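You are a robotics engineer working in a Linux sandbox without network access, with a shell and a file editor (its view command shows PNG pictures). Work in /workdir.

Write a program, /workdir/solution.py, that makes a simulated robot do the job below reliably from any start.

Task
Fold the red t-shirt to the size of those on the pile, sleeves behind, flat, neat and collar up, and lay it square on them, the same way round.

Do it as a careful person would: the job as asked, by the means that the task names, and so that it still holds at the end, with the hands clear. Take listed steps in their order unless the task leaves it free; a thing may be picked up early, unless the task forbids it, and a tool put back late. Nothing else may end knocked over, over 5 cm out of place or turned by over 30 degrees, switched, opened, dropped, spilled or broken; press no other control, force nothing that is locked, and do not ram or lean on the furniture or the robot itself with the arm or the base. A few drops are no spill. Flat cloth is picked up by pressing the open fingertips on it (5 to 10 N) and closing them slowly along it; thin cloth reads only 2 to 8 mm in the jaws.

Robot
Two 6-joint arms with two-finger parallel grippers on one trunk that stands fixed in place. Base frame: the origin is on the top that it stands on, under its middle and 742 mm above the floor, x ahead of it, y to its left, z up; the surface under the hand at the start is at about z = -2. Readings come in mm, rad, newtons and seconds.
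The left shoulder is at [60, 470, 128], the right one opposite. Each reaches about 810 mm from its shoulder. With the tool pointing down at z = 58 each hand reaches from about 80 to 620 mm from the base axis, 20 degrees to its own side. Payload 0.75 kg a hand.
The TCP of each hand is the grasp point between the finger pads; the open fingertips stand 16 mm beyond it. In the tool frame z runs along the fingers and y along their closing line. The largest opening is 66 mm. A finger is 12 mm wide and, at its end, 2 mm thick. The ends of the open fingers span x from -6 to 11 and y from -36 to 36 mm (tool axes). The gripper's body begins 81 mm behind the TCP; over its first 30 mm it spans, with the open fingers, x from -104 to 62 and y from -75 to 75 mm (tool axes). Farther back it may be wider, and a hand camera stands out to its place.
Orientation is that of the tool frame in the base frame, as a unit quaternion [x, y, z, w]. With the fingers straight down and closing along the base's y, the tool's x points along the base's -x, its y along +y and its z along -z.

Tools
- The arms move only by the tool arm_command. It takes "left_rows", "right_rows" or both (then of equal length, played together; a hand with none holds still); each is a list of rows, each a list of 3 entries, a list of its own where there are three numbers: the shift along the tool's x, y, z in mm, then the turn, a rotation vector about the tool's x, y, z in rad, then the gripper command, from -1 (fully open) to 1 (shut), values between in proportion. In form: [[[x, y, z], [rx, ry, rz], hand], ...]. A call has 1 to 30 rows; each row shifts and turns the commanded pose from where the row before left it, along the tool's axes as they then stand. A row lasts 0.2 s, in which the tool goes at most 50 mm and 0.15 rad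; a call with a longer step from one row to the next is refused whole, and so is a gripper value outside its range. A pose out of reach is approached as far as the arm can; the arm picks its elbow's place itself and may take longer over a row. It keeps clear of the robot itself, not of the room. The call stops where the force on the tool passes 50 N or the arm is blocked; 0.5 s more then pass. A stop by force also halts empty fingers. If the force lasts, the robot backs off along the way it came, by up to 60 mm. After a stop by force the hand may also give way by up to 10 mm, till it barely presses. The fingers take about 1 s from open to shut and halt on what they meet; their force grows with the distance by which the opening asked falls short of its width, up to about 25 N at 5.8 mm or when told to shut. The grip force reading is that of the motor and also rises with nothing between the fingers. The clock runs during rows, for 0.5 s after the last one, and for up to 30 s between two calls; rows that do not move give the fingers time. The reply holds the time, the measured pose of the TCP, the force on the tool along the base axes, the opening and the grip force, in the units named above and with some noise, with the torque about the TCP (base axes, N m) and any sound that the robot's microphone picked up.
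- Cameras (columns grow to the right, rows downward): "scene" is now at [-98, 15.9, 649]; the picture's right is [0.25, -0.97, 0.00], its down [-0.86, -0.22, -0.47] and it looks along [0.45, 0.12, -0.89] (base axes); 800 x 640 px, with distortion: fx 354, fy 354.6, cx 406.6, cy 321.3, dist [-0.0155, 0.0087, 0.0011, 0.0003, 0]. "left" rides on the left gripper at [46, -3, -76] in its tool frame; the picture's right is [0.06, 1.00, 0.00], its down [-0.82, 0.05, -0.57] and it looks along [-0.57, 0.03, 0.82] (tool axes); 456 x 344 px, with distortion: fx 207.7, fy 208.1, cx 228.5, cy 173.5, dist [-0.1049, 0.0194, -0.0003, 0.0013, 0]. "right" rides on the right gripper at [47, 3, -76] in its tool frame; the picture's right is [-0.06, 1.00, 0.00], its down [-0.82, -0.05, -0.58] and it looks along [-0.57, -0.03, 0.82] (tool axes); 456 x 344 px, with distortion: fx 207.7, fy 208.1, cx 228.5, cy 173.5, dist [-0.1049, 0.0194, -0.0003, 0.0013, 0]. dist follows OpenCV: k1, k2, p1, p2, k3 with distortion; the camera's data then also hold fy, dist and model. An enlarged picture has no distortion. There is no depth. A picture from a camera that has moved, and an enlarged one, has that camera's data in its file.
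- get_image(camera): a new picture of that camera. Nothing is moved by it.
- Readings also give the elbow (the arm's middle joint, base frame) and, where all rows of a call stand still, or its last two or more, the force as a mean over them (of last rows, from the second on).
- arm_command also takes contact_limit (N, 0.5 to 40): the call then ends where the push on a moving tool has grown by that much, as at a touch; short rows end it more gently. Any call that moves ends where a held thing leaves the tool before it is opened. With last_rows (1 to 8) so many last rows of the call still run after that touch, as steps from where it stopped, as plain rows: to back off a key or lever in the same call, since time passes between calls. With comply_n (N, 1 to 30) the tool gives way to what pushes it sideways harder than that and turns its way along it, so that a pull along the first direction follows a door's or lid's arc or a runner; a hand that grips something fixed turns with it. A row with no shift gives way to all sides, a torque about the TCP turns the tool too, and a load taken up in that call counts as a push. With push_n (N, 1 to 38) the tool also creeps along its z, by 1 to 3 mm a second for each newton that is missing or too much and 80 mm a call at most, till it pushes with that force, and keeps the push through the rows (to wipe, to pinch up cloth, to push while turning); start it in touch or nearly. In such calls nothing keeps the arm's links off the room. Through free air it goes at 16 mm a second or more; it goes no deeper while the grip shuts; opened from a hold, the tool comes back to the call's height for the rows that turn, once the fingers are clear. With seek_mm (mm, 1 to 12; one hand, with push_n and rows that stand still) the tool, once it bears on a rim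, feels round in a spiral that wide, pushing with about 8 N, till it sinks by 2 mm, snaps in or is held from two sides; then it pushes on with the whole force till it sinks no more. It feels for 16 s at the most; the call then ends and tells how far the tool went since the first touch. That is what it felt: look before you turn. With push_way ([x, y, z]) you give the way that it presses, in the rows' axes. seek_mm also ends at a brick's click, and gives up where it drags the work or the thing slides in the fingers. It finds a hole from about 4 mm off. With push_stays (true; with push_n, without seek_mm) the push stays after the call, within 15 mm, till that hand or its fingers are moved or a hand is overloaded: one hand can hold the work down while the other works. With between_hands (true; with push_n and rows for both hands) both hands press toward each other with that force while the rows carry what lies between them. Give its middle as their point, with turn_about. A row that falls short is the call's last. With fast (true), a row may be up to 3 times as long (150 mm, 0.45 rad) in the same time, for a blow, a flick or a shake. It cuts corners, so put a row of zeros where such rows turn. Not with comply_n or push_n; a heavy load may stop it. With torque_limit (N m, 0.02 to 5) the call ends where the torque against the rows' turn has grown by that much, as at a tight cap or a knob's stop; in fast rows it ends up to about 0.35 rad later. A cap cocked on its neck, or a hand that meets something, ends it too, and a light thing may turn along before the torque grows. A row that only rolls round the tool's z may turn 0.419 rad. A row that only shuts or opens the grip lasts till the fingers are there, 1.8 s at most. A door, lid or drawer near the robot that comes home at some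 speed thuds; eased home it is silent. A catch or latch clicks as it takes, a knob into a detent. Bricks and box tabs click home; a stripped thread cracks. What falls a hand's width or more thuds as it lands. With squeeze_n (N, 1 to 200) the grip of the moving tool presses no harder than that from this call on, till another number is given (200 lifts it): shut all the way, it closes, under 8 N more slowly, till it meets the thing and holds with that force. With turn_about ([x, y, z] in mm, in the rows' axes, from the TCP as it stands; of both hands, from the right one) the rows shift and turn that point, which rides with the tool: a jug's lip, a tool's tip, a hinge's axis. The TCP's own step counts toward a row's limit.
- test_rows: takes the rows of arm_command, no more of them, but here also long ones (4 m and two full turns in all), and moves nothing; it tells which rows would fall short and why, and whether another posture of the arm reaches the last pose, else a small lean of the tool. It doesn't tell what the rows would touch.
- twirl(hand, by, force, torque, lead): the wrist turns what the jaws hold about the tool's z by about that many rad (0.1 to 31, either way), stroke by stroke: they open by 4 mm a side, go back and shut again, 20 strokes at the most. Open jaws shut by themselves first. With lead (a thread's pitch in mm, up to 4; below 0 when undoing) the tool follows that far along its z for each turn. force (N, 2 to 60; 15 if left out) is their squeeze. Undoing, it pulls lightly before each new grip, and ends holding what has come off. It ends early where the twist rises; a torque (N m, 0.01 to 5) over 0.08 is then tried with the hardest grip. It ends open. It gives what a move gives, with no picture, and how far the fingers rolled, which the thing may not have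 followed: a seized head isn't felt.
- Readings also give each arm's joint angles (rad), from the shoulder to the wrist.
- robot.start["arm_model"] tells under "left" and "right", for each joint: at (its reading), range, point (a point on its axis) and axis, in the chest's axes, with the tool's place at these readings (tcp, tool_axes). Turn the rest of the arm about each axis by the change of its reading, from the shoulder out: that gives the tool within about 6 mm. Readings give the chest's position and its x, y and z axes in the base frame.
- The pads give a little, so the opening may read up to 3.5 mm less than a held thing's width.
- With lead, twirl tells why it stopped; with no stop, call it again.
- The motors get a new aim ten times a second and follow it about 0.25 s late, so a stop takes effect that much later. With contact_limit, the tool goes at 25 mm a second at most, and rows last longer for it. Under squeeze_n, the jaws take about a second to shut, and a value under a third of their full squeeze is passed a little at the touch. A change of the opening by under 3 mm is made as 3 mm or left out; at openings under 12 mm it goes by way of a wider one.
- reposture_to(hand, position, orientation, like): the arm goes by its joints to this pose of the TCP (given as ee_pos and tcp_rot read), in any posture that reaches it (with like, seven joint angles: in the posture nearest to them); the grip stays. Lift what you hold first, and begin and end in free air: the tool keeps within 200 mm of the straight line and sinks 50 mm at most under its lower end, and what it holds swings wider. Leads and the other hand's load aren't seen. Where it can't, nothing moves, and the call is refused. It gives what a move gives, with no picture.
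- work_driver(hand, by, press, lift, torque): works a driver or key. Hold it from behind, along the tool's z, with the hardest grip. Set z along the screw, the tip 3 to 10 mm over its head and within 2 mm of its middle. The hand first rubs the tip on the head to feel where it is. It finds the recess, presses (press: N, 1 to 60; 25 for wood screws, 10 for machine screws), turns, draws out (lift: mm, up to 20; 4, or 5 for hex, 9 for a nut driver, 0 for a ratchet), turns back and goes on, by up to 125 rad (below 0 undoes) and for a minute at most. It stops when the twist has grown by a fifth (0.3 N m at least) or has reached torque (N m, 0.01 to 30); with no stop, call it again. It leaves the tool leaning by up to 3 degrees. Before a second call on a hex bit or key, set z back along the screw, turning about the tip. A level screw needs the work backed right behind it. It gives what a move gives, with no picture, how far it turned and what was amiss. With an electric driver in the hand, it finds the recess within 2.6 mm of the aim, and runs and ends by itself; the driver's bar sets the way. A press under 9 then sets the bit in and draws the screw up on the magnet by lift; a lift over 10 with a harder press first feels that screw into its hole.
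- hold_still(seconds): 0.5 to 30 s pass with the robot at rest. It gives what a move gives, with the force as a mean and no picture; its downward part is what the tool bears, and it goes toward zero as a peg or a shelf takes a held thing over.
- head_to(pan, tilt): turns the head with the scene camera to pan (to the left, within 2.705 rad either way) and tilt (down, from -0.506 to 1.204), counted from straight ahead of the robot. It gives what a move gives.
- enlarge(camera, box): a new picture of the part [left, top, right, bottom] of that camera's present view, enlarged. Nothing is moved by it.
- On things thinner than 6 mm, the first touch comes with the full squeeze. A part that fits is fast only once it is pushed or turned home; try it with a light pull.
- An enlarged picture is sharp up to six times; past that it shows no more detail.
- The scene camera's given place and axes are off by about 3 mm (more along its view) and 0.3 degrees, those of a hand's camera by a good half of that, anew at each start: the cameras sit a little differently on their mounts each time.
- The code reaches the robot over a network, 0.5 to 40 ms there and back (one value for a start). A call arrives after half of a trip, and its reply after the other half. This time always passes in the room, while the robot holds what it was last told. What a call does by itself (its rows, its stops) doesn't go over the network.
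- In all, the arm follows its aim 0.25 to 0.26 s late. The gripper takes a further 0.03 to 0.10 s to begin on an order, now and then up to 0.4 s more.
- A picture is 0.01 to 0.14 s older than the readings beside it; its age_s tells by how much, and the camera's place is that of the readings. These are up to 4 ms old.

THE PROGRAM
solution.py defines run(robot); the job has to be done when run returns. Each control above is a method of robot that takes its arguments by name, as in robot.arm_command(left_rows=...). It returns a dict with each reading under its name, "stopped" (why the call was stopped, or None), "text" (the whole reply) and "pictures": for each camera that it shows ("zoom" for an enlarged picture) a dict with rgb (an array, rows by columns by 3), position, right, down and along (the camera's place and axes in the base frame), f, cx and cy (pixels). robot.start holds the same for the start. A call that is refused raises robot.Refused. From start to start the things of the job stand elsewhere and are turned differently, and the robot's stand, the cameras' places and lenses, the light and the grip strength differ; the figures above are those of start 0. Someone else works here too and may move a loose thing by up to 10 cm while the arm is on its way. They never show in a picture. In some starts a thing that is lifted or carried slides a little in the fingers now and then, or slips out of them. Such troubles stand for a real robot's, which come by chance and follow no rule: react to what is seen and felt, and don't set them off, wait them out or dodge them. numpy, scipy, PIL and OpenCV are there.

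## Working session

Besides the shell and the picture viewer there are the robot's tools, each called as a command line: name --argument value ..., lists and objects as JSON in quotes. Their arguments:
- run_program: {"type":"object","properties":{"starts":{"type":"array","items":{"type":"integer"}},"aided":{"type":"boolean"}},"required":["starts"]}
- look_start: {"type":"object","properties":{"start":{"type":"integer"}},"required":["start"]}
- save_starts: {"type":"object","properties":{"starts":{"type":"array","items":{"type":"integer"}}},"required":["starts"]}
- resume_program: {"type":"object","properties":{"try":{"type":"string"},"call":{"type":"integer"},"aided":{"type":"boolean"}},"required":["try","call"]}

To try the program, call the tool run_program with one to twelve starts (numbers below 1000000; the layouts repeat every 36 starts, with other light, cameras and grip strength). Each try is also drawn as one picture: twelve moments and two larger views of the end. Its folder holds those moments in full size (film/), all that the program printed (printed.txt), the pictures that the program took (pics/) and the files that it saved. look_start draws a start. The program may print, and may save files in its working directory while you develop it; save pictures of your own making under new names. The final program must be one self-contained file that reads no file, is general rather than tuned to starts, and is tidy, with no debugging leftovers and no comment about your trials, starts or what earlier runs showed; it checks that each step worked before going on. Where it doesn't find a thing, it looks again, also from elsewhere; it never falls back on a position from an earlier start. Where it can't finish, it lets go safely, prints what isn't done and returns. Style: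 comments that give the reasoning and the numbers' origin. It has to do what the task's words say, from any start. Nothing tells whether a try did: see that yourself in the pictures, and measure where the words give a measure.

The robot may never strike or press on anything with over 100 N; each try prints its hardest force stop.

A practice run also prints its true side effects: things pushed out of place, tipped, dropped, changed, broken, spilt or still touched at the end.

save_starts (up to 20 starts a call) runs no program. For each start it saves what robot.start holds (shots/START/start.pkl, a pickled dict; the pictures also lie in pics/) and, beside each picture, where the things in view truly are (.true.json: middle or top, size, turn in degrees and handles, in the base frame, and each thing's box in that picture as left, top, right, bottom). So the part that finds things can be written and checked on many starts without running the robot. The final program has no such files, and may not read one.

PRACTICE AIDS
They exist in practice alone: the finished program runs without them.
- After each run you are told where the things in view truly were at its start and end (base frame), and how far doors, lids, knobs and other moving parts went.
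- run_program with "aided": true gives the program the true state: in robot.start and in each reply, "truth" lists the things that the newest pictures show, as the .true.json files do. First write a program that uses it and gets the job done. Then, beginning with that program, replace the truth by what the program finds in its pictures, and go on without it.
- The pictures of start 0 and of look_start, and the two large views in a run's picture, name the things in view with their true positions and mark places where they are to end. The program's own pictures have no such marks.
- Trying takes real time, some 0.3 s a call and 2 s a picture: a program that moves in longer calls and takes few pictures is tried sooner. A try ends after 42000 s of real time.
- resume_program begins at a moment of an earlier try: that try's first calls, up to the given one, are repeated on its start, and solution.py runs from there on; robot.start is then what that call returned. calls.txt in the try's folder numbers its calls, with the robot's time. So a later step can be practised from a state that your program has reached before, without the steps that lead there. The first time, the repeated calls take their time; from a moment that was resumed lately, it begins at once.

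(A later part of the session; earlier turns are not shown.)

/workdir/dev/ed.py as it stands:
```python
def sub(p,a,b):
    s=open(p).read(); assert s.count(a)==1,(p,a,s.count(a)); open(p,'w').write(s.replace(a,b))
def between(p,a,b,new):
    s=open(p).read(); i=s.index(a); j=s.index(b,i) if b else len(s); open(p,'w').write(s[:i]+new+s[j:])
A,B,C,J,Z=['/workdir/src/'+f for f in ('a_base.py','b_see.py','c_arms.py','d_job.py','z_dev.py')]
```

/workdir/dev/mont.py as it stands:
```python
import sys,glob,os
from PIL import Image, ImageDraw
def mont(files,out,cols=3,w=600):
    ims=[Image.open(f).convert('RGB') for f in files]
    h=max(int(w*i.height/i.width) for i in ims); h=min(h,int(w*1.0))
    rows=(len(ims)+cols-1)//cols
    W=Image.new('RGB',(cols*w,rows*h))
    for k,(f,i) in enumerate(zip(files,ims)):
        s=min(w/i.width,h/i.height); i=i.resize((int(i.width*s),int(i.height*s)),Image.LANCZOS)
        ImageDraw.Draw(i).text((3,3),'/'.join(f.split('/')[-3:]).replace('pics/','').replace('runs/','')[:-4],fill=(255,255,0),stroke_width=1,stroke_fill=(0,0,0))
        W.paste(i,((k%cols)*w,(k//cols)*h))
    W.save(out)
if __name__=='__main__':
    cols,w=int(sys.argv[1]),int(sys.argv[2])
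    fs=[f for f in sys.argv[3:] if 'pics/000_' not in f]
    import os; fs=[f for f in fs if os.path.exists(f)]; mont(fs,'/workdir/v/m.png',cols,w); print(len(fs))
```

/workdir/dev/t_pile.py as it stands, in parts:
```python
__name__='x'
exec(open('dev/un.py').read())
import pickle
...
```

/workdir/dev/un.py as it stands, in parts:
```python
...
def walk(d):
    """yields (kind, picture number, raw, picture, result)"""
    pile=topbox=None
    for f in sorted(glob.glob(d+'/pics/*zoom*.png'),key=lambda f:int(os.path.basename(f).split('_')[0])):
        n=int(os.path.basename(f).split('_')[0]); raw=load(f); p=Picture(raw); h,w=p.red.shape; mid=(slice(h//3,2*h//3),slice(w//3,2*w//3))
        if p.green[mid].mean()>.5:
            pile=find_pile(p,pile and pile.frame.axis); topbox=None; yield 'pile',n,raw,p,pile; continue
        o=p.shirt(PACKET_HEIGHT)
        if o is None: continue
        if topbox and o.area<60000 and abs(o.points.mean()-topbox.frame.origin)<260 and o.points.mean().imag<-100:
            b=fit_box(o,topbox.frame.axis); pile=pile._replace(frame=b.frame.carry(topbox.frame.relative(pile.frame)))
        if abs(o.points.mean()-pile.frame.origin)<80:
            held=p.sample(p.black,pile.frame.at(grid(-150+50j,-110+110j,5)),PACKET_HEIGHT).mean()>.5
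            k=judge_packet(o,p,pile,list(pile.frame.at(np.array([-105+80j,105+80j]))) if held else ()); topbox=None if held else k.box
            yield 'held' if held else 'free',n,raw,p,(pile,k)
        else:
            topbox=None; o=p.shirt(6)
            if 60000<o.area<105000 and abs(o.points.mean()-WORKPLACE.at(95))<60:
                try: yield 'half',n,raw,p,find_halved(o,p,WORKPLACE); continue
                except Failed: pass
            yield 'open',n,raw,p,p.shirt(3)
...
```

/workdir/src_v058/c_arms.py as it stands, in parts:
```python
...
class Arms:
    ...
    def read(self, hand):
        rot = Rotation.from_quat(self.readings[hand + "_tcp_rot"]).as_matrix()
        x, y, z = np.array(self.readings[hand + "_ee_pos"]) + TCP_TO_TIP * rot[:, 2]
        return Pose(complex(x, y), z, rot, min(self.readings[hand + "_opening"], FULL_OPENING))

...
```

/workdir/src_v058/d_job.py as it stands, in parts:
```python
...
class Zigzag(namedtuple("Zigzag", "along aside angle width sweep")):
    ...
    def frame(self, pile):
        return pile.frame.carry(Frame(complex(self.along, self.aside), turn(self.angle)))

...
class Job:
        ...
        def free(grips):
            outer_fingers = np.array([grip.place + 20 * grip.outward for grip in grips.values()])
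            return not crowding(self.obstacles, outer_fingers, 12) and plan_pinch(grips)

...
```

View /workdir/v/m.png

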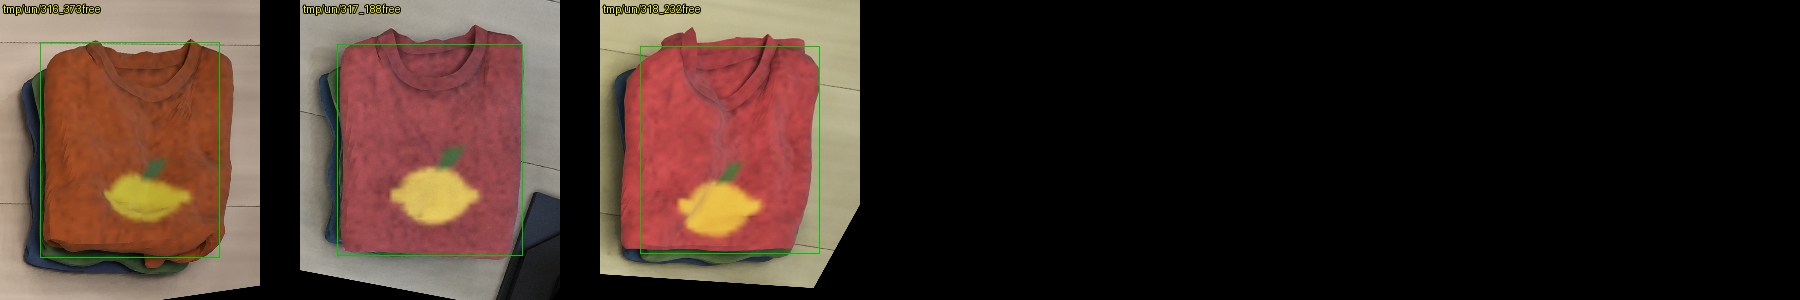

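```bash
cd /workdir && python3 - <<'EOF'
exec(open('dev/ed.py').read())
U='dev/un.py'
sub(U,"if abs(o.points.mean()-pile.frame.origin)<80:","if pile and abs(o.points.mean()-pile.frame.origin)<80:")
sub(U,"p.green[mid].mean()>.5","p.green[mid].mean()>.3")
EOF
cat > dev/un.sh <<'EOF'
cd /workdir; python3 dev/un.py runs/$1_start* > /tmp/un$1.txt
grep -v " pile " /tmp/un$1.txt | awk '/free/{if(!p)print; else l=$0; p=1; next} {if(p&&l)print l; p=0; l=""; print} END{print l}' | uniq -f1
python3 dev/mont.py 6 300 $(for d in runs/$1_start*; do ls /tmp/un/${d##*start}_*free.png | tail -1; done)
EOF
bash dev/un.sh 058 | sed -n '/== 319/,$p'
```

```text
== 319
206 half (213,-1) lead 30
231 held 217x169 col 13 [2, 22, -1, -14, -8, -5, 12, -7] L68 E88 A78 B80 S59
245 held 225x176 col -6 [-10, 0, 2, -2, 12, 5, 1, -8] S69
259 held 224x177 col -10 [-5, 6, 1, -3, 7, 0, 0, -5] S72
273 held 223x180 col -1 [-4, 9, 7, 1, 7, 1, 1, -4] L65 S67
282 free 221x187 col 13 [0, 9, 5, -1, 2, -3, 3, 2] 
304 free 226x186 col 6 [6, 18, 5, 0, 5, 3, 3, -1] L92 E72
== 320
118 half (209,-5) lead 22
146 free 179x204 col -18 [1, -1, 18, 8, 2, 1, -10, -29] E114 A75 J74 C68 V141
195 free 184x214 col -14 [-1, 5, 4, 17, 8, 2, -19, -18] E77 V124
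== 321
150 half (215,10) lead 24
176 held 226x176 col -8 [-12, -13, 3, 1, 35, 14, -8, -3] L93 E140 A85 S55
190 held 218x179 col -0 [-2, 3, 1, 1, 9, 4, -5, 1] 
199 free 219x185 col 7 [5, 5, 1, 0, 5, -3, -4, 5] 
221 free 216x194 col 8 [-2, 3, 9, 2, 7, -2, 3, 11] W78 J57
== 322
163 half (206,-12) lead 23
189 held 217x162 col -11 [-32, -28, 14, 19, 25, 2, -21, -21] E128 A93 B71 J158
203 held 201x164 col -17 [-7, 0, -7, 7, -2, -4, -3, -5] A56 B80 J148 C62
217 held 206x176 col -15 [-12, -7, 8, 10, -7, 1, 3, -4] J76 C57
231 held 208x169 col -15 [-9, -5, -3, 1, -10, -1, 3, -3] J88
245 held 206x175 col -28 [-8, -8, 0, 7, -11, 2, 8, 1] W60 J132 C105
259 held 231x160 col -9 [-13, -19, -1, 4, 1, 15, 8, -1] E77 A56 J216 V131
273 held 220x176 col -9 [-1, -1, -25, -6, 2, -4, 3, -4] E101 A75 B120 J131 S106 V205
418 half (204,31) lead 35
443 held 221x168 col -26 [-29, -34, 4, -5, 61, 19, -20, -14] L129 E243 A168 B89 J207 C95
457 held 232x180 col -7 [4, 4, 1, -11, 24, -7, -13, 6] L114 E97 A124 S57
471 held 229x173 col -9 [5, 7, 2, -12, 26, -5, -12, 2] L132 E103 A124 J67
485 held 231x176 col 1 [-1, 3, -2, -15, 29, -1, -4, 7] L129 E116 A118 V64
499 held 231x178 col -5 [0, 2, 7, -7, 27, -2, -13, 5] L115 E106 A115 V66
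513 held 228x177 col 0 [-1, -5, 4, -10, 26, -6, -10, 6] L98 E103 A125 V64
527 held 228x177 col -5 [5, 6, 5, -11, 15, -5, -11, 6] L88 E62 A83 V79
535 free 230x182 col -24 [9, 3, 3, -10, 12, 2, 2, 5] L83 C89
548 free 231x183 col -28 [9, 4, 4, -10, 13, 3, 1, 5] L85 A55 C102
== 323
119 half (207,2) lead 30
146 free 196x197 col -19 [-4, -4, 6, -15, 17, 8, -2, -14] E67 A84 J67 S57 C71 V97
210 free 216x182 col 3 [14, 17, -13, -19, 13, 14, -29, -25] L123 W152 E114
== 324
110 half (215,-3) lead 22
136 held 216x189 col -2 [-7, -10, 13, 8, 14, -9, -8, -2] E55 A92
151 held 217x184 col -5 [2, 3, 5, 7, 14, -12, -12, 0] L69 E56 A105 J91
166 held 218x181 col -3 [0, 4, 5, -6, 9, -12, -1, 3] A84
180 held 215x176 col -8 [-3, 1, -5, -5, 1, -19, -3, 2] E76 A82
194 held 214x182 col -6 [-8, -6, 3, -3, 8, -17, -3, 4] E68 A101
208 held 218x180 col -4 [-8, -3, -3, -3, 12, 0, -7, 8] A57
217 free 214x194 col -6 [-15, -11, 0, -3, 9, 0, -5, 19] W73 E74 A95
222 free 214x194 col -6 [-15, -11, 0, -3, 8, 0, -5, 19] W73 E74 A95
476 half (216,-4) lead 18
500 held 203x202 col 7 [-3, -10, 13, 23, 16, -9, 3, 3] W104 E93 A103 J114 V55
514 held 215x176 col -18 [10, 16, 4, 12, -12, -4, -7, -2] E64 C68
522 free 209x186 col -10 [2, 8, 5, 14, -14, -10, -7, -2] E55
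535 free 207x187 col -18 [-2, 7, 8, 14, -15, -12, -6, -2] E59 C67
== 325
158 half (209,-7) lead 21
184 held 218x172 col 13 [1, 10, -1, -11, -4, 16, -4, 0] L103 E65 A82 S60
198 held 214x174 col 1 [3, 11, 3, -1, 1, 12, -10, -8] L94 S63
212 held 214x171 col 2 [3, 13, -5, -6, 6, 18, -2, -5] L123 E71
226 held 209x170 col 2 [5, 15, -3, -10, -1, 15, -5, -5] L118 E60 A62
240 held 212x179 col 4 [4, 13, 5, 0, 2, 17, -2, -7] L119 E69 A62
254 held 219x173 col -0 [6, 14, -7, -5, 3, 13, -2, -5] L107 E56 S61
268 held 223x175 col -1 [2, 9, -4, -6, 16, 18, 1, -5] L105 E71 S58 V57
345 half (210,-1) lead 28
369 held 211x175 col 11 [-4, -1, 3, -2, 11, 22, -6, -8] L84 E88
383 held 211x170 col 5 [2, 7, -6, -7, 4, 12, -4, -8] L75 S57
397 held 214x172 col -4 [5, 8, -7, -6, 6, 6, -2, -5] L55 S68
405 free 222x177 col 4 [14, 11, -10, -8, 0, 4, -1, -4] L71 E55
427 free 220x177 col 5 [5, 9, -9, -8, -1, 2, 0, -6] 
== 326
127 half (201,26) lead 47
224 half (219,-1) lead 11
250 held 246x170 col 7 [14, 38, -27, -26, -3, 7, 18, 9] L181 E152 A94 B80 S98 V69
264 held 242x166 col -1 [3, 27, -9, -14, -3, 6, 1, -7] L133 E110 A98 J135 S94 V67
278 held 254x174 col 12 [-2, 20, 6, -8, 10, 5, 2, -8] L123 E81 A88 S114 V63
292 held 250x166 col 14 [-1, 23, -5, -9, 11, 17, -2, -8] L159 E93 A96 J140 S84 V67
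306 held 268x170 col 17 [2, 28, -1, -6, 6, 8, 0, -7] L146 E112 A103 S118 C63 V59
320 held 274x163 col 8 [-1, 27, -5, -8, 18, 11, -4, -11] L180 E108 A111 J61 S103 V81
334 held 269x165 col 1 [-6, 23, 2, -8, 14, 13, 0, -10] L148 E92 A118 J63 S95 V102
345 half (230,24) lead -13
349 half (230,24) lead -14
360 half (231,24) lead -14
410 half (216,-1) lead 15
433 held 230x161 col 7 [6, 16, -13, -25, -14, 2, 11, -4] L72 E101 A63 B120 J87 S80
447 held 209x158 col 7 [-11, -12, -4, -18, 18, 13, 4, -7] E73 A56 B89 J164 S60
461 held 213x167 col -1 [5, 13, -8, -3, -1, 0, -6, -6] J204 S58 V81
475 held 228x176 col -12 [5, 17, -4, 4, 7, 3, 0, -6] L97 E69 J107 S76 V81
489 held 238x183 col -12 [11, 29, -6, 4, 10, 7, 6, -4] L156 E115 A72 J97 S91
503 held 223x188 col -3 [2, 23, 3, 3, 7, 11, 5, -7] L137 E93 A84 J129 S95 V67
517 held 208x161 col 11 [-3, 17, 4, -13, 7, 7, 9, -3] L97 E69 A79 B120 J285
528 half (221,16) lead -3
532 half (222,19) lead -5
543 half (220,16) lead -3
632 half (208,-6) lead 30
656 held 213x171 col -4 [3, 16, -18, -28, 3, -4, 19, 11] L75 E111 B80 S69
670 held 218x173 col -13 [-5, 7, -2, -8, 12, 7, 1, -4] L74 S69
678 free 224x177 col -11 [-1, 6, -4, -7, 7, 6, 0, -6] 
691 free 221x178 col -12 [-1, 7, -3, -6, 5, 4, 0, -6] 
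== 347
113 half (216,0) lead 19
137 held 214x189 col 7 [2, 4, 17, 15, -8, -5, -1, -1] W62 E66
152 held 211x178 col -7 [4, 15, 5, 7, -5, -7, -6, -6] E59
162 free 211x181 col -8 [5, 4, 4, 7, -7, -15, -5, -4] E60 J71
186 free 213x182 col -12 [4, 5, 6, 6, -8, -15, -4, -5] E58
12
```

View /workdir/v/m.png

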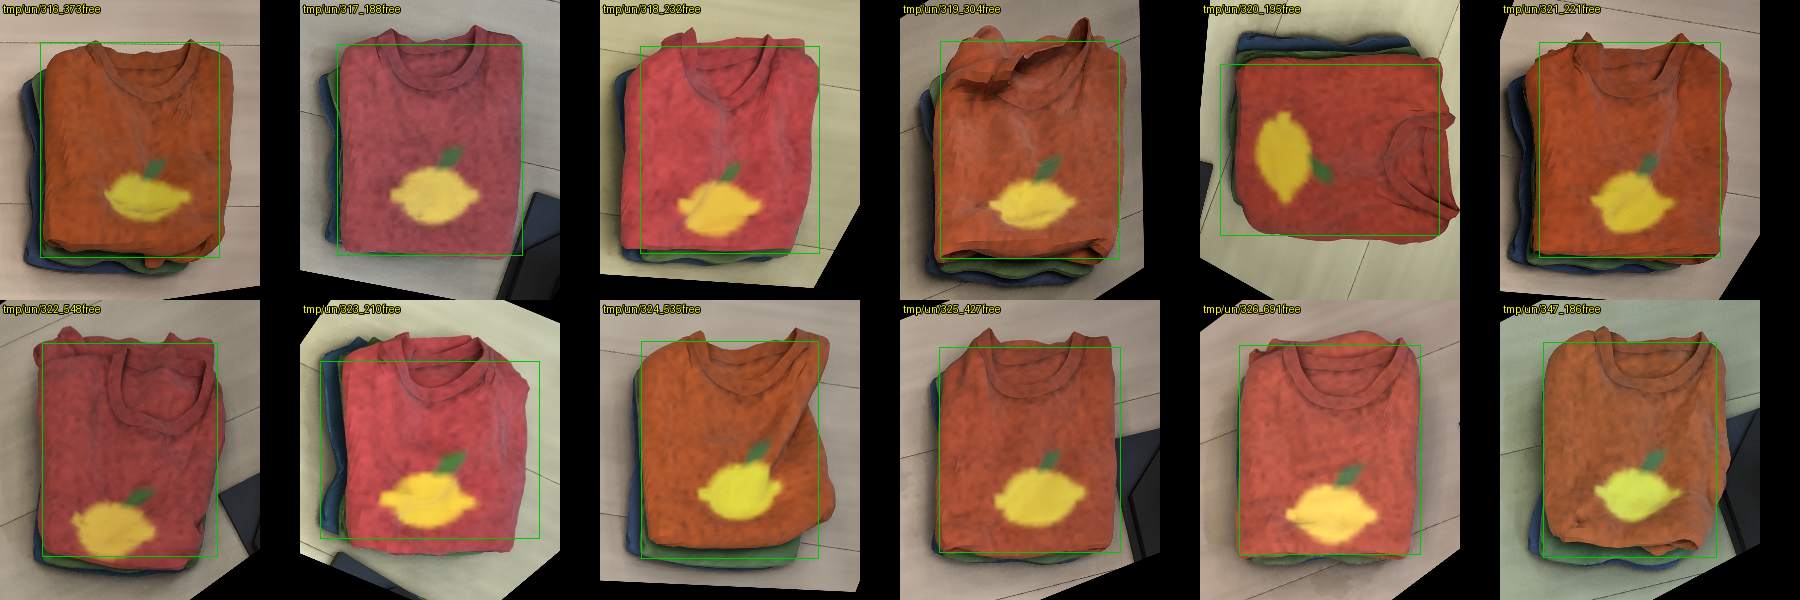

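```bash
cd /workdir && ls && wc -l src/*
```

```text
__pycache__
dev
exp
mk.sh
pics
runs
shots
sol_054.py
sol_058.py
solution.py
src
src_v037
src_v045
src_v053
src_v054
src_v058
src_v1
start0
v
  262 src/a_base.py
  261 src/b_see.py
  290 src/c_arms.py
  753 src/d_job.py
  131 src/z_dev.py
 1697 total
```

```bash
cd /workdir && cat src/a_base.py src/b_see.py | cut -c1-160 | head -420
```

```text
"""Fold the red t-shirt and lay it square on the pile.

1. The pile is slid to a berth where both hands reach all of it.
2. The shirt is lifted by two corners and laid down again, till it lies flat and face up.
3. It is lifted at the waist and laid down halved, with the hem under the collar.
4. It is lifted by both ends of its left side fold and laid on the pile in a zigzag, which turns both sides and
   sleeves behind it. It is measured against the pile before the hands let go, and laid anew if it is off.
5. It is patted flat and measured again, and the pile is slid back to where it stood.

Lengths are in mm, angles in rad. A place on the table is a complex number
x + iy, a direction is one of length 1, and multiplying by it turns.
"""
from collections import namedtuple
from itertools import combinations, product
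import re

import cv2
import numpy as np
from scipy.ndimage import gaussian_filter1d, maximum_filter1d
from scipy.spatial import cKDTree
from scipy.spatial.transform import Rotation

HANDS = ("left", "right")
SIDE = {"left": 1, "right": -1}

# The robot, from its description and its arm model.
SHOULDER = {"left": 60 + 470j, "right": 60 - 470j}
SHOULDER_Z = 128
UPPER_ARM, FOREARM = 306, 300
TCP_TO_TIP, WRIST_TO_TIP = 16, 216
# A little inside the joints' ends; the elbow keeps 0.43 rad from straight, where it would be weak and jerky.
JOINT_RANGES = np.array([(-3, 3), (-1.5, 1.38), (0.43, 2.8), (-1.6, 1.6), (-1.7, 2.1), (-2.9, 2.9)])
EASY_ROLL, FULL_ROLL = 1.35, 2.6        # the joint ends at 3.1
FULL_OPENING = 66
MOST_ROWS = 30
MAST = -15 + 0j             # carries the scene camera
# Middles of balls of about 30 mm radius that cover the gripper's body (tool axes, from the tips).
BODY = np.array([(0, -50, -120), (0, 0, -120), (0, 50, -120), (35, 0, -105),
                 (-45, 0, -130), (-80, 0, -130), (0, 0, -175), (0, 0, -220)])

# The robot stands on the work top, so that is within about 1 cm of z = 0. This is near
# enough for the cameras; the fingers find the top by touch each time.
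TABLE_Z = -4
PILE_HEIGHT = 36            # two folded shirts
PACKET_HEIGHT = 52          # the middle of the rounded edge of a third one on top
TUB_HEIGHT = 70

# Half the outline of the flat shirt: along its axis from the collar + i * across.
# Collar tip, shoulder, upper and lower end of the cuff, armpit, hem corner.
HALF_SHIRT = np.array([51j, 8 + 60j, 105 + 243j, 187 + 198j, 172 + 158j, 430 + 157j])
HEM = HALF_SHIRT[-1]
FLAT_AREA = 142000          # within that outline
CHEST = 165                 # from the collar tips to the middle of the print
WAIST = 235                 # from the hem to the halving pinch; the fold forms about 20 nearer the hem
LEAD = 21                   # of the hem beyond the halved shirt's shoulders: it then ends just short of the collar's tips
CREASE = 81                 # from the axis to a side fold: half the pile's width, less the fold's bulge


class Failed(Exception):
    """A step did not work."""


# ------------------------------------------------------------------ geometry

def unit(z):
    return z / np.maximum(np.abs(z), 1e-9)


def dot(a, b):
    return (a * np.conj(b)).real


def turn(angle):
    return np.exp(1j * angle)


def xy(places):
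    return np.stack([np.real(places), np.imag(places)], axis=-1)


def xyz(places, z):
    return np.stack(np.broadcast_arrays(np.real(places), np.imag(places), z), axis=-1).astype(float)


def landing(start, rays, height):
    """Where rays from `start` meet the level `height` above the table."""
    reach = (TABLE_Z + height - start[..., 2]) / np.minimum(rays[:, 2], -1e-3)
    return (start + reach[:, None] * rays) @ (1, 1j, 0)


def resample(line, spacing):
    """Evenly spaced points along a polyline."""
    line = np.asarray(line, complex)
    run = np.r_[0, np.cumsum(np.abs(np.diff(line)))]
    return np.interp(np.arange(0, run[-1], spacing), run, line)


def mirrored(half, spacing):
    """Points all round the shape of which `half` is the left half."""
    return resample(np.r_[half, np.conj(half)[::-1], half[0]], spacing)


def grid(low, high, spacing):
    """Points filling the rectangle between two corners."""
    return np.add.outer(np.arange(low.real, high.real + 1, spacing),
                        1j * np.arange(low.imag, high.imag + 1, spacing))


class Frame(namedtuple("Frame", "origin axis")):
    """A thing's own coordinates on the table. The length of `axis` is its scale."""

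    def at(self, own):
        return self.origin + self.axis * own

    def own(self, place):
        return (place - self.origin) / self.axis

    def carry(self, own):
        return Frame(self.at(own.origin), self.axis * own.axis)

    def relative(self, frame):
        return Frame(self.own(frame.origin), frame.axis / self.axis)

    def along(self, distance):
        return Frame(self.at(distance), self.axis)

    @property
    def ahead(self):
        return unit(self.axis)


class Outline:
    """A closed outline on the table: anticlockwise points with their outward normals."""

    SPACING = 2

    def __init__(self, ring, height):
        self.height = height
        self.area = (np.conj(ring) * np.roll(ring, -1)).imag.sum() / 2
        if self.area < 0:
            ring, self.area = ring[::-1], -self.area
        ring = gaussian_filter1d(ring, 1.5, mode="wrap")
        self.points = resample(np.r_[ring, ring[0]], self.SPACING)
        self.normals = -1j * unit(np.roll(self.points, -2) - np.roll(self.points, 2))
        self.tree = cKDTree(xy(self.points))

    def distance(self, places):
        return self.tree.query(xy(places))[0]

    def covers(self, places):
        nearest = self.tree.query(xy(places))[1]
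        return dot(places - self.points[nearest], self.normals[nearest]) < 0

    def filled(self, spacing=10):
        corners = [complex(*corner) for corner in (self.tree.mins, self.tree.maxes)]
        places = grid(*corners, spacing).ravel()
        return np.r_[self.points, places[self.covers(places)]]

    def edge(self, near, direction, half_width=6):
        """Where the line through `near` leaves the shape going along `direction`."""
        own = (self.points - near) / direction
        hits = own.real[(np.abs(own.imag) < half_width) & (dot(self.normals, direction) > 0)]
        if not len(hits):
            raise Failed("the shirt's edge is not where it should be")
        closest = hits[np.argmin(np.abs(hits))]
        return near + direction * hits[np.abs(hits - closest) < 15].mean()

    def corners(self, leg=30):
        """(place, outward direction, bend) of each corner that points outward."""
        steps = leg // self.SPACING
        before = unit(self.points - np.roll(self.points, steps))
        after = unit(np.roll(self.points, -steps) - self.points)
        bend = np.angle(after / before)
        peaks = (bend == maximum_filter1d(bend, steps + 1, mode="wrap")) & (bend > 0.5)
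        return [(self.points[i], unit(before[i] - after[i]), bend[i]) for i in np.flatnonzero(peaks)]

    def fit(self, shape, frame, weights=1.0, spread=(15, 0.1, 0.04)):
        """Shift, turn and scale `frame` a little, so that `shape`, given in it, lies on the outline.

        `spread` is how much of each is to be expected. Points without a partner count less and less.
        """
        stiffness = np.diag(1 / np.array([spread[0], *spread]) ** 2)
        weights = np.broadcast_to(weights, shape.shape)
        weights = 2 * weights / weights.sum()       # as telling as eight points good to 2 mm
        change, fitted = np.zeros(4), frame
        for doubt in (30, 20, 20, 12, 12, 8, 8, 6, 6, 6):
            places = fitted.at(shape)
            gap, partner = self.tree.query(xy(places))
            normal, arm = self.normals[partner], places - fitted.origin
            slope = np.c_[normal.real, normal.imag, dot(1j * arm, normal), dot(arm, normal)]
            pull = slope.T * weights / (1 + (gap / doubt) ** 2) ** 2
            miss = dot(places - self.points[partner], normal)
            change -= np.linalg.solve(pull @ slope + stiffness, pull @ miss + stiffness @ change)
            fitted = Frame(frame.origin + complex(*change[:2]), frame.axis * np.exp(change[3] + 1j * change[2]))
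        return fitted


# ------------------------------------------------------------------ pictures

class Picture:
    """A camera's picture, sorted into the colours of the things."""

    def __init__(self, data):
        self.position = np.array(data["position"], float)
        self.axes = np.array([data["right"], data["down"], data["along"]], float)
        self.lens = np.array([[data["f"], 0, data["cx"]], [0, data.get("fy", data["f"]), data["cy"]], [0, 0, 1]])
        self.distortion = np.array(data.get("dist", np.zeros(5)), float)

        # The pale top is taken for white, which cancels the light's and the camera's colour cast.
        rgb = cv2.GaussianBlur(np.asarray(data["rgb"], np.float32), (0, 0), 0.8) + 4
        top, bottom = rgb.max(axis=2), rgb.min(axis=2)
        pale = (bottom > 0.6 * np.percentile(bottom, 97)) & (np.abs(np.log(rgb[..., 0] / rgb[..., 1])) < 0.25)
        white = np.median(rgb[pale], axis=0) if pale.mean() > 0.02 else np.full(3, top.max())
        r, g, b = cv2.split(rgb / white.astype(np.float32))
        self.light = (r + g + b) / 3
        self.yellow = (g > 1.3 * b) & (0.9 * g < r) & (r < 1.4 * g) & (g > 0.55)
        self.red = (r > 1.18 * g + 0.1) & (r > 1.2 * b) & ~self.yellow
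        self.green = (g > 1.1 * r) & (g > 0.73 * r + 0.37 * b) & (g + r > 1.7 * b) & (g > 0.22)
        self.blue = (b > 1.15 * r + 0.15) & (b > g)
        self.black = (np.maximum(r, g) < 0.42) & ~self.red

    def pixels(self, points):
        seen = (np.reshape(points, (-1, 3)) - self.position) @ self.axes.T
        found = cv2.projectPoints(seen, np.zeros(3), np.zeros(3), self.lens, self.distortion)[0]
        return found.reshape(np.shape(points)[:-1] + (2,))

    def rays(self, pixels):
        flat = cv2.undistortPoints(np.asarray(pixels, float).reshape(-1, 1, 2), self.lens, self.distortion)[:, 0]
        return np.c_[flat, np.ones(len(flat))] @ self.axes

    def sample(self, layer, places, height):
        """The values of `layer` at places in the room; zero outside the picture."""
        column, row = np.moveaxis(np.rint(self.pixels(xyz(places, TABLE_Z + height))).astype(int), -1, 0)
        inside = (row >= 0) & (row < layer.shape[0]) & (column >= 0) & (column < layer.shape[1])
        return layer[row * inside, column * inside] * inside

    @staticmethod
    def borders(mask):
        mask = cv2.morphologyEx(mask.astype(np.uint8), cv2.MORPH_OPEN, np.ones((3, 3)))
        mask = cv2.morphologyEx(mask, cv2.MORPH_CLOSE, np.ones((3, 3)))
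        rings = cv2.findContours(mask, cv2.RETR_EXTERNAL, cv2.CHAIN_APPROX_NONE)[0]
        return [ring[:, 0] for ring in rings if len(ring) > 60]

    def outline(self, mask, height):
        """The largest garment-sized patch of `mask` within the arms' reach, or None."""
        rings = [landing(self.position, self.rays(ring), height) for ring in self.borders(mask)]
        found = [Outline(ring, height) for ring in rings
                 if -100 < ring.mean().real < 620 and abs(ring.mean().imag) < 640
                 and np.abs(ring - ring.mean()).max() < 450]
        return max((o for o in found if o.area > 100 ** 2), key=lambda o: o.area, default=None)

    def shirt(self, height):
        return self.outline(self.red | self.yellow, height)

    def shirt_edge(self):
        """Rays to the shirt's true edge: not where a finger or the picture's frame cuts it off."""
        hidden = cv2.morphologyEx(self.black.astype(np.uint8), cv2.MORPH_OPEN, np.ones((3, 3)))
        hidden[:len(hidden) // 3] = 0       # the fingers don't reach into the top third: that is shadow
        hidden[[0, -1]] = hidden[:, [0, -1]] = 1
        hidden = cv2.dilate(hidden, np.ones((11, 11)))
        edge = [p for ring in self.borders(self.red | self.yellow) for p in ring if not hidden[p[1], p[0]]]
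        return self.rays(edge) if edge else np.zeros((0, 3))


# ------------------------------------------------------------------ recognising things

def find_square_end(outline, chest, depth):
    """The frame, in its middle and pointing inward, of a straight edge as wide as the shirt's body, from which
    both sides run on squarely for `depth`, and which lies below the chest if that shows. None if there is none."""
    corner = 1j * HEM.imag
    shape = resample([corner + depth, corner, -corner, -corner + depth], 6)
    best, best_miss = None, 9
    for (a, _, _), (b, _, _) in combinations(outline.corners(), 2):
        if 220 < abs(a - b) < 350:
            axis = 1j * unit(a - b)
            axis *= 1 if dot(axis, outline.points.mean() - a) > 0 else -1
            end = outline.fit(shape, Frame((a + b) / 2, axis), spread=(30, 0.2, 0.01))
            miss = np.sqrt(np.mean(outline.distance(end.at(shape)) ** 2))
            below_chest = not chest or abs(end.own(chest.origin) - (HEM.real - CHEST)) < 70
            if miss < best_miss and 0.92 < abs(end.axis) < 1.08 and below_chest:
                best, best_miss = end, miss
    return best


def free_length(outline, hem):
    """How far up from the hem both sides are clear of the sleeves."""
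    own = hem.own(outline.points)
    return own.real[(np.abs(own.imag) > HEM.imag + 22) & (own.real > 60)].min(initial=260)


def find_chest(outline, picture):
    """The frame of the print on the chest, pointing to the collar, or None if it doesn't show.

    It is a lemon with a leaf at its upper right. If the leaf is hidden: most of the shirt lies below the print.
    """
    places = outline.filled(3)
    lemon = places[picture.sample(picture.yellow, places, 8)]
    if 9 * len(lemon) < 1000:
        return None
    around = lemon.mean() + grid(-70 - 70j, 70 + 70j, 2).ravel()
    leaf = around[picture.sample(picture.green, around, 8) & outline.covers(around)]
    if 4 * len(leaf) < 70:
        return Frame(lemon.mean(), unit(lemon.mean() - places.mean()))
    return Frame(lemon.mean(), unit(leaf.mean() - lemon.mean()) * turn(0.36))


def could_be_hem(outline, a, b):
    """Whether a straight edge about as long as the hem runs between two corners."""
    return 265 < abs(a - b) < 340 and outline.distance(resample([a, b], 10)).max() < 30


def find_hem_corners(outline, chest):
    """(place, outward direction) of both corners of the hem, if it lies open:
    those of a square end, or the ends of a straight edge below the chest."""
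    sides = np.array([1j, -1j])
    hem = find_square_end(outline, chest, 130)
    if hem:
        return [(outline.points[np.abs(outline.points - hem.at(side * HEM.imag + 30 * (side - 1))).argmin()],
                 hem.ahead * unit(side - 1)) for side in sides]
    corners = [(place, outward) for place, outward, bend in outline.corners() if bend > 0.9]
    if not (chest and corners):
        return None
    expected = chest.at(CHEST - HEM.real + sides * HEM.imag)
    found = [min(corners, key=lambda corner: abs(corner[0] - place)) for place in expected]
    places = np.array([place for place, _ in found])
    return found if could_be_hem(outline, *places) and np.abs(places - expected).max() < 90 else None


def find_flat(outline, chest, leeway, waist=WAIST):
    """If the shirt lies flat, face up and collar away from the robot: the frame of the line on which to lift it
    for halving. A print more than `leeway` off its place means that the front has slid over the back."""
    hem = chest and find_square_end(outline, chest, 190)
    if hem is None or hem.ahead.real < 0.7:
        return None
    shoulder = resample([HEM.real + 60j, HEM.real - 42 + 140j], 10)
    if outline.distance(hem.at(np.r_[shoulder, np.conj(shoulder)])).max() > 18 + leeway:
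        return None
    astray = hem.own(chest.origin) - (HEM.real - CHEST)
    highest = free_length(outline, hem) - 10        # the fingers must not catch a sleeve
    if abs(astray) > leeway or highest < WAIST - 5:
        return None
    return Frame(hem.at(min(waist + astray.real / 2, highest)), hem.ahead)


def find_collar(picture, expected, height, reach):
    """The frame between the collar's tips, within `reach` of `expected`, and how clearly it shows:
    by what part the shadows to both sides of its front band, which is 14 wide, are darker than that."""
    across = np.linspace(-0.92, 0.92, 31)
    neckline = resample(59 * (np.abs(across) ** 2.5 - 1) + 58j * across, 3)
    normals = 1j * unit(np.gradient(neckline))
    shifts = grid(-reach, reach, 3).ravel()
    cloth = picture.light * cv2.erode(picture.red.astype(np.uint8), np.ones((3, 3)))
    light = np.array([picture.sample(cloth, expected.at(shifts[:, None] + neckline + off * normals), height)
                      for off in (10, 7, 2, -2, -7, -10)])
    shadows, band = np.minimum(light[[0, 4]], light[[1, 5]]), light[2:4].mean(axis=0) + 1e-6
    clarity = np.mean(np.clip(1 - shadows / band, -0.2, 0.2) * light.all(axis=0), axis=(0, 2))
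    # A collar that is drawn out of shape matches about as well in several places: take their middle.
    return expected.along(np.average(shifts, weights=np.exp(clarity / 0.007))), clarity.max()


# The halved shirt: its frame lies in the middle of the fold. Then come two places in that frame: between the
# collar's tips, and where the line of the left side fold meets the shoulder's edge. The hem lies `lead` beyond that.
Halved = namedtuple("Halved", "frame collar shoulder lead")


def find_halved(outline, picture, laid):
    corner = 1j * HEM.imag
    fold = outline.fit(resample([corner + 25, corner, -corner, -corner + 25], 6), laid.along(-20), spread=(30, 0.2, 0.03))
    fold = Frame(fold.origin, fold.ahead)
    collar = fold.own(find_collar(picture, fold.along(HEM.real / 2 + 8), 8, 34 + 34j)[0].origin)
    shoulder = collar + complex(-np.interp(CREASE, HALF_SHIRT[:3].imag, HALF_SHIRT[:3].real), CREASE)
    edge = fold.own(outline.edge(fold.at(shoulder), fold.axis))
    # The shoulder slopes away, so farther out the hem shows from under it, unless it falls far short.
    own = fold.own(outline.points[dot(outline.normals, fold.axis) > 0.98]) - edge
    showing = own[(own.imag > -10) & (own.imag < 70) & (own.real > -40)]
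    hem = edge + (min(np.median(showing.real), 0) if len(showing) > 6 else -20)
    shoulder = min(edge, shoulder, key=np.real)
    return Halved(fold, collar, shoulder, (hem - shoulder).real)


class Box(namedtuple("Box", "frame length width")):
    """A folded shirt: its frame lies in its middle and points along its length."""

    def filled(self, margin=0):
        corner = complex(self.length / 2 + margin, self.width / 2 + margin)
        return self.frame.at(grid(-corner, corner, 10)).ravel()

    def beyond(self, places):
        """How far places lie beyond the ends, and beyond the sides."""
        return np.abs(xy(self.frame.own(places))) - (self.length / 2, self.width / 2)


def fit_box(outline, about):
    """The rectangle whose sides the outline follows, lengthwise within 45 degrees of `about`."""
    # Raised to the fourth power, the directions of all four sides agree.
    sides = unit(np.roll(outline.points, 20) - outline.points) / about
    axis = about * turn(np.angle(np.sum(sides ** 4)) / 4)
    ends = [np.percentile(dot(outline.points, way)[dot(outline.normals, way) > 0.7], 70)
            for way in axis * np.array([1, -1, 1j, -1j])]
    middle = axis * complex(ends[0] - ends[1], ends[2] - ends[3]) / 2
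    return Box(Frame(middle, axis), ends[0] + ends[1], ends[2] + ends[3])


def find_pile(picture, about=None):
    """The top shirt of the pile, with its frame pointing to its collar (which lies `about` that way), or None."""
    outline = picture.outline(picture.green, PILE_HEIGHT - 10)
    if outline is None:
        return None
    box = fit_box(outline, about or 1)
    if about:
        return box
    if box.width > box.length:
        box = fit_box(outline, 1j * box.frame.axis)
    # The collar's band and shadow make one end's middle much less even than the other's.
    band = grid(box.length / 2 - 75 - 20j, box.length / 2 - 22 + 20j, 2)
    contrast = [picture.sample(picture.light, box.frame.at(end * band), PILE_HEIGHT).mean(axis=1).std()
                for end in (1, -1)]
    axis = box.frame.axis * (1 if contrast[0] > contrast[1] else -1)
    return box._replace(frame=Frame(box.frame.origin, axis))
```

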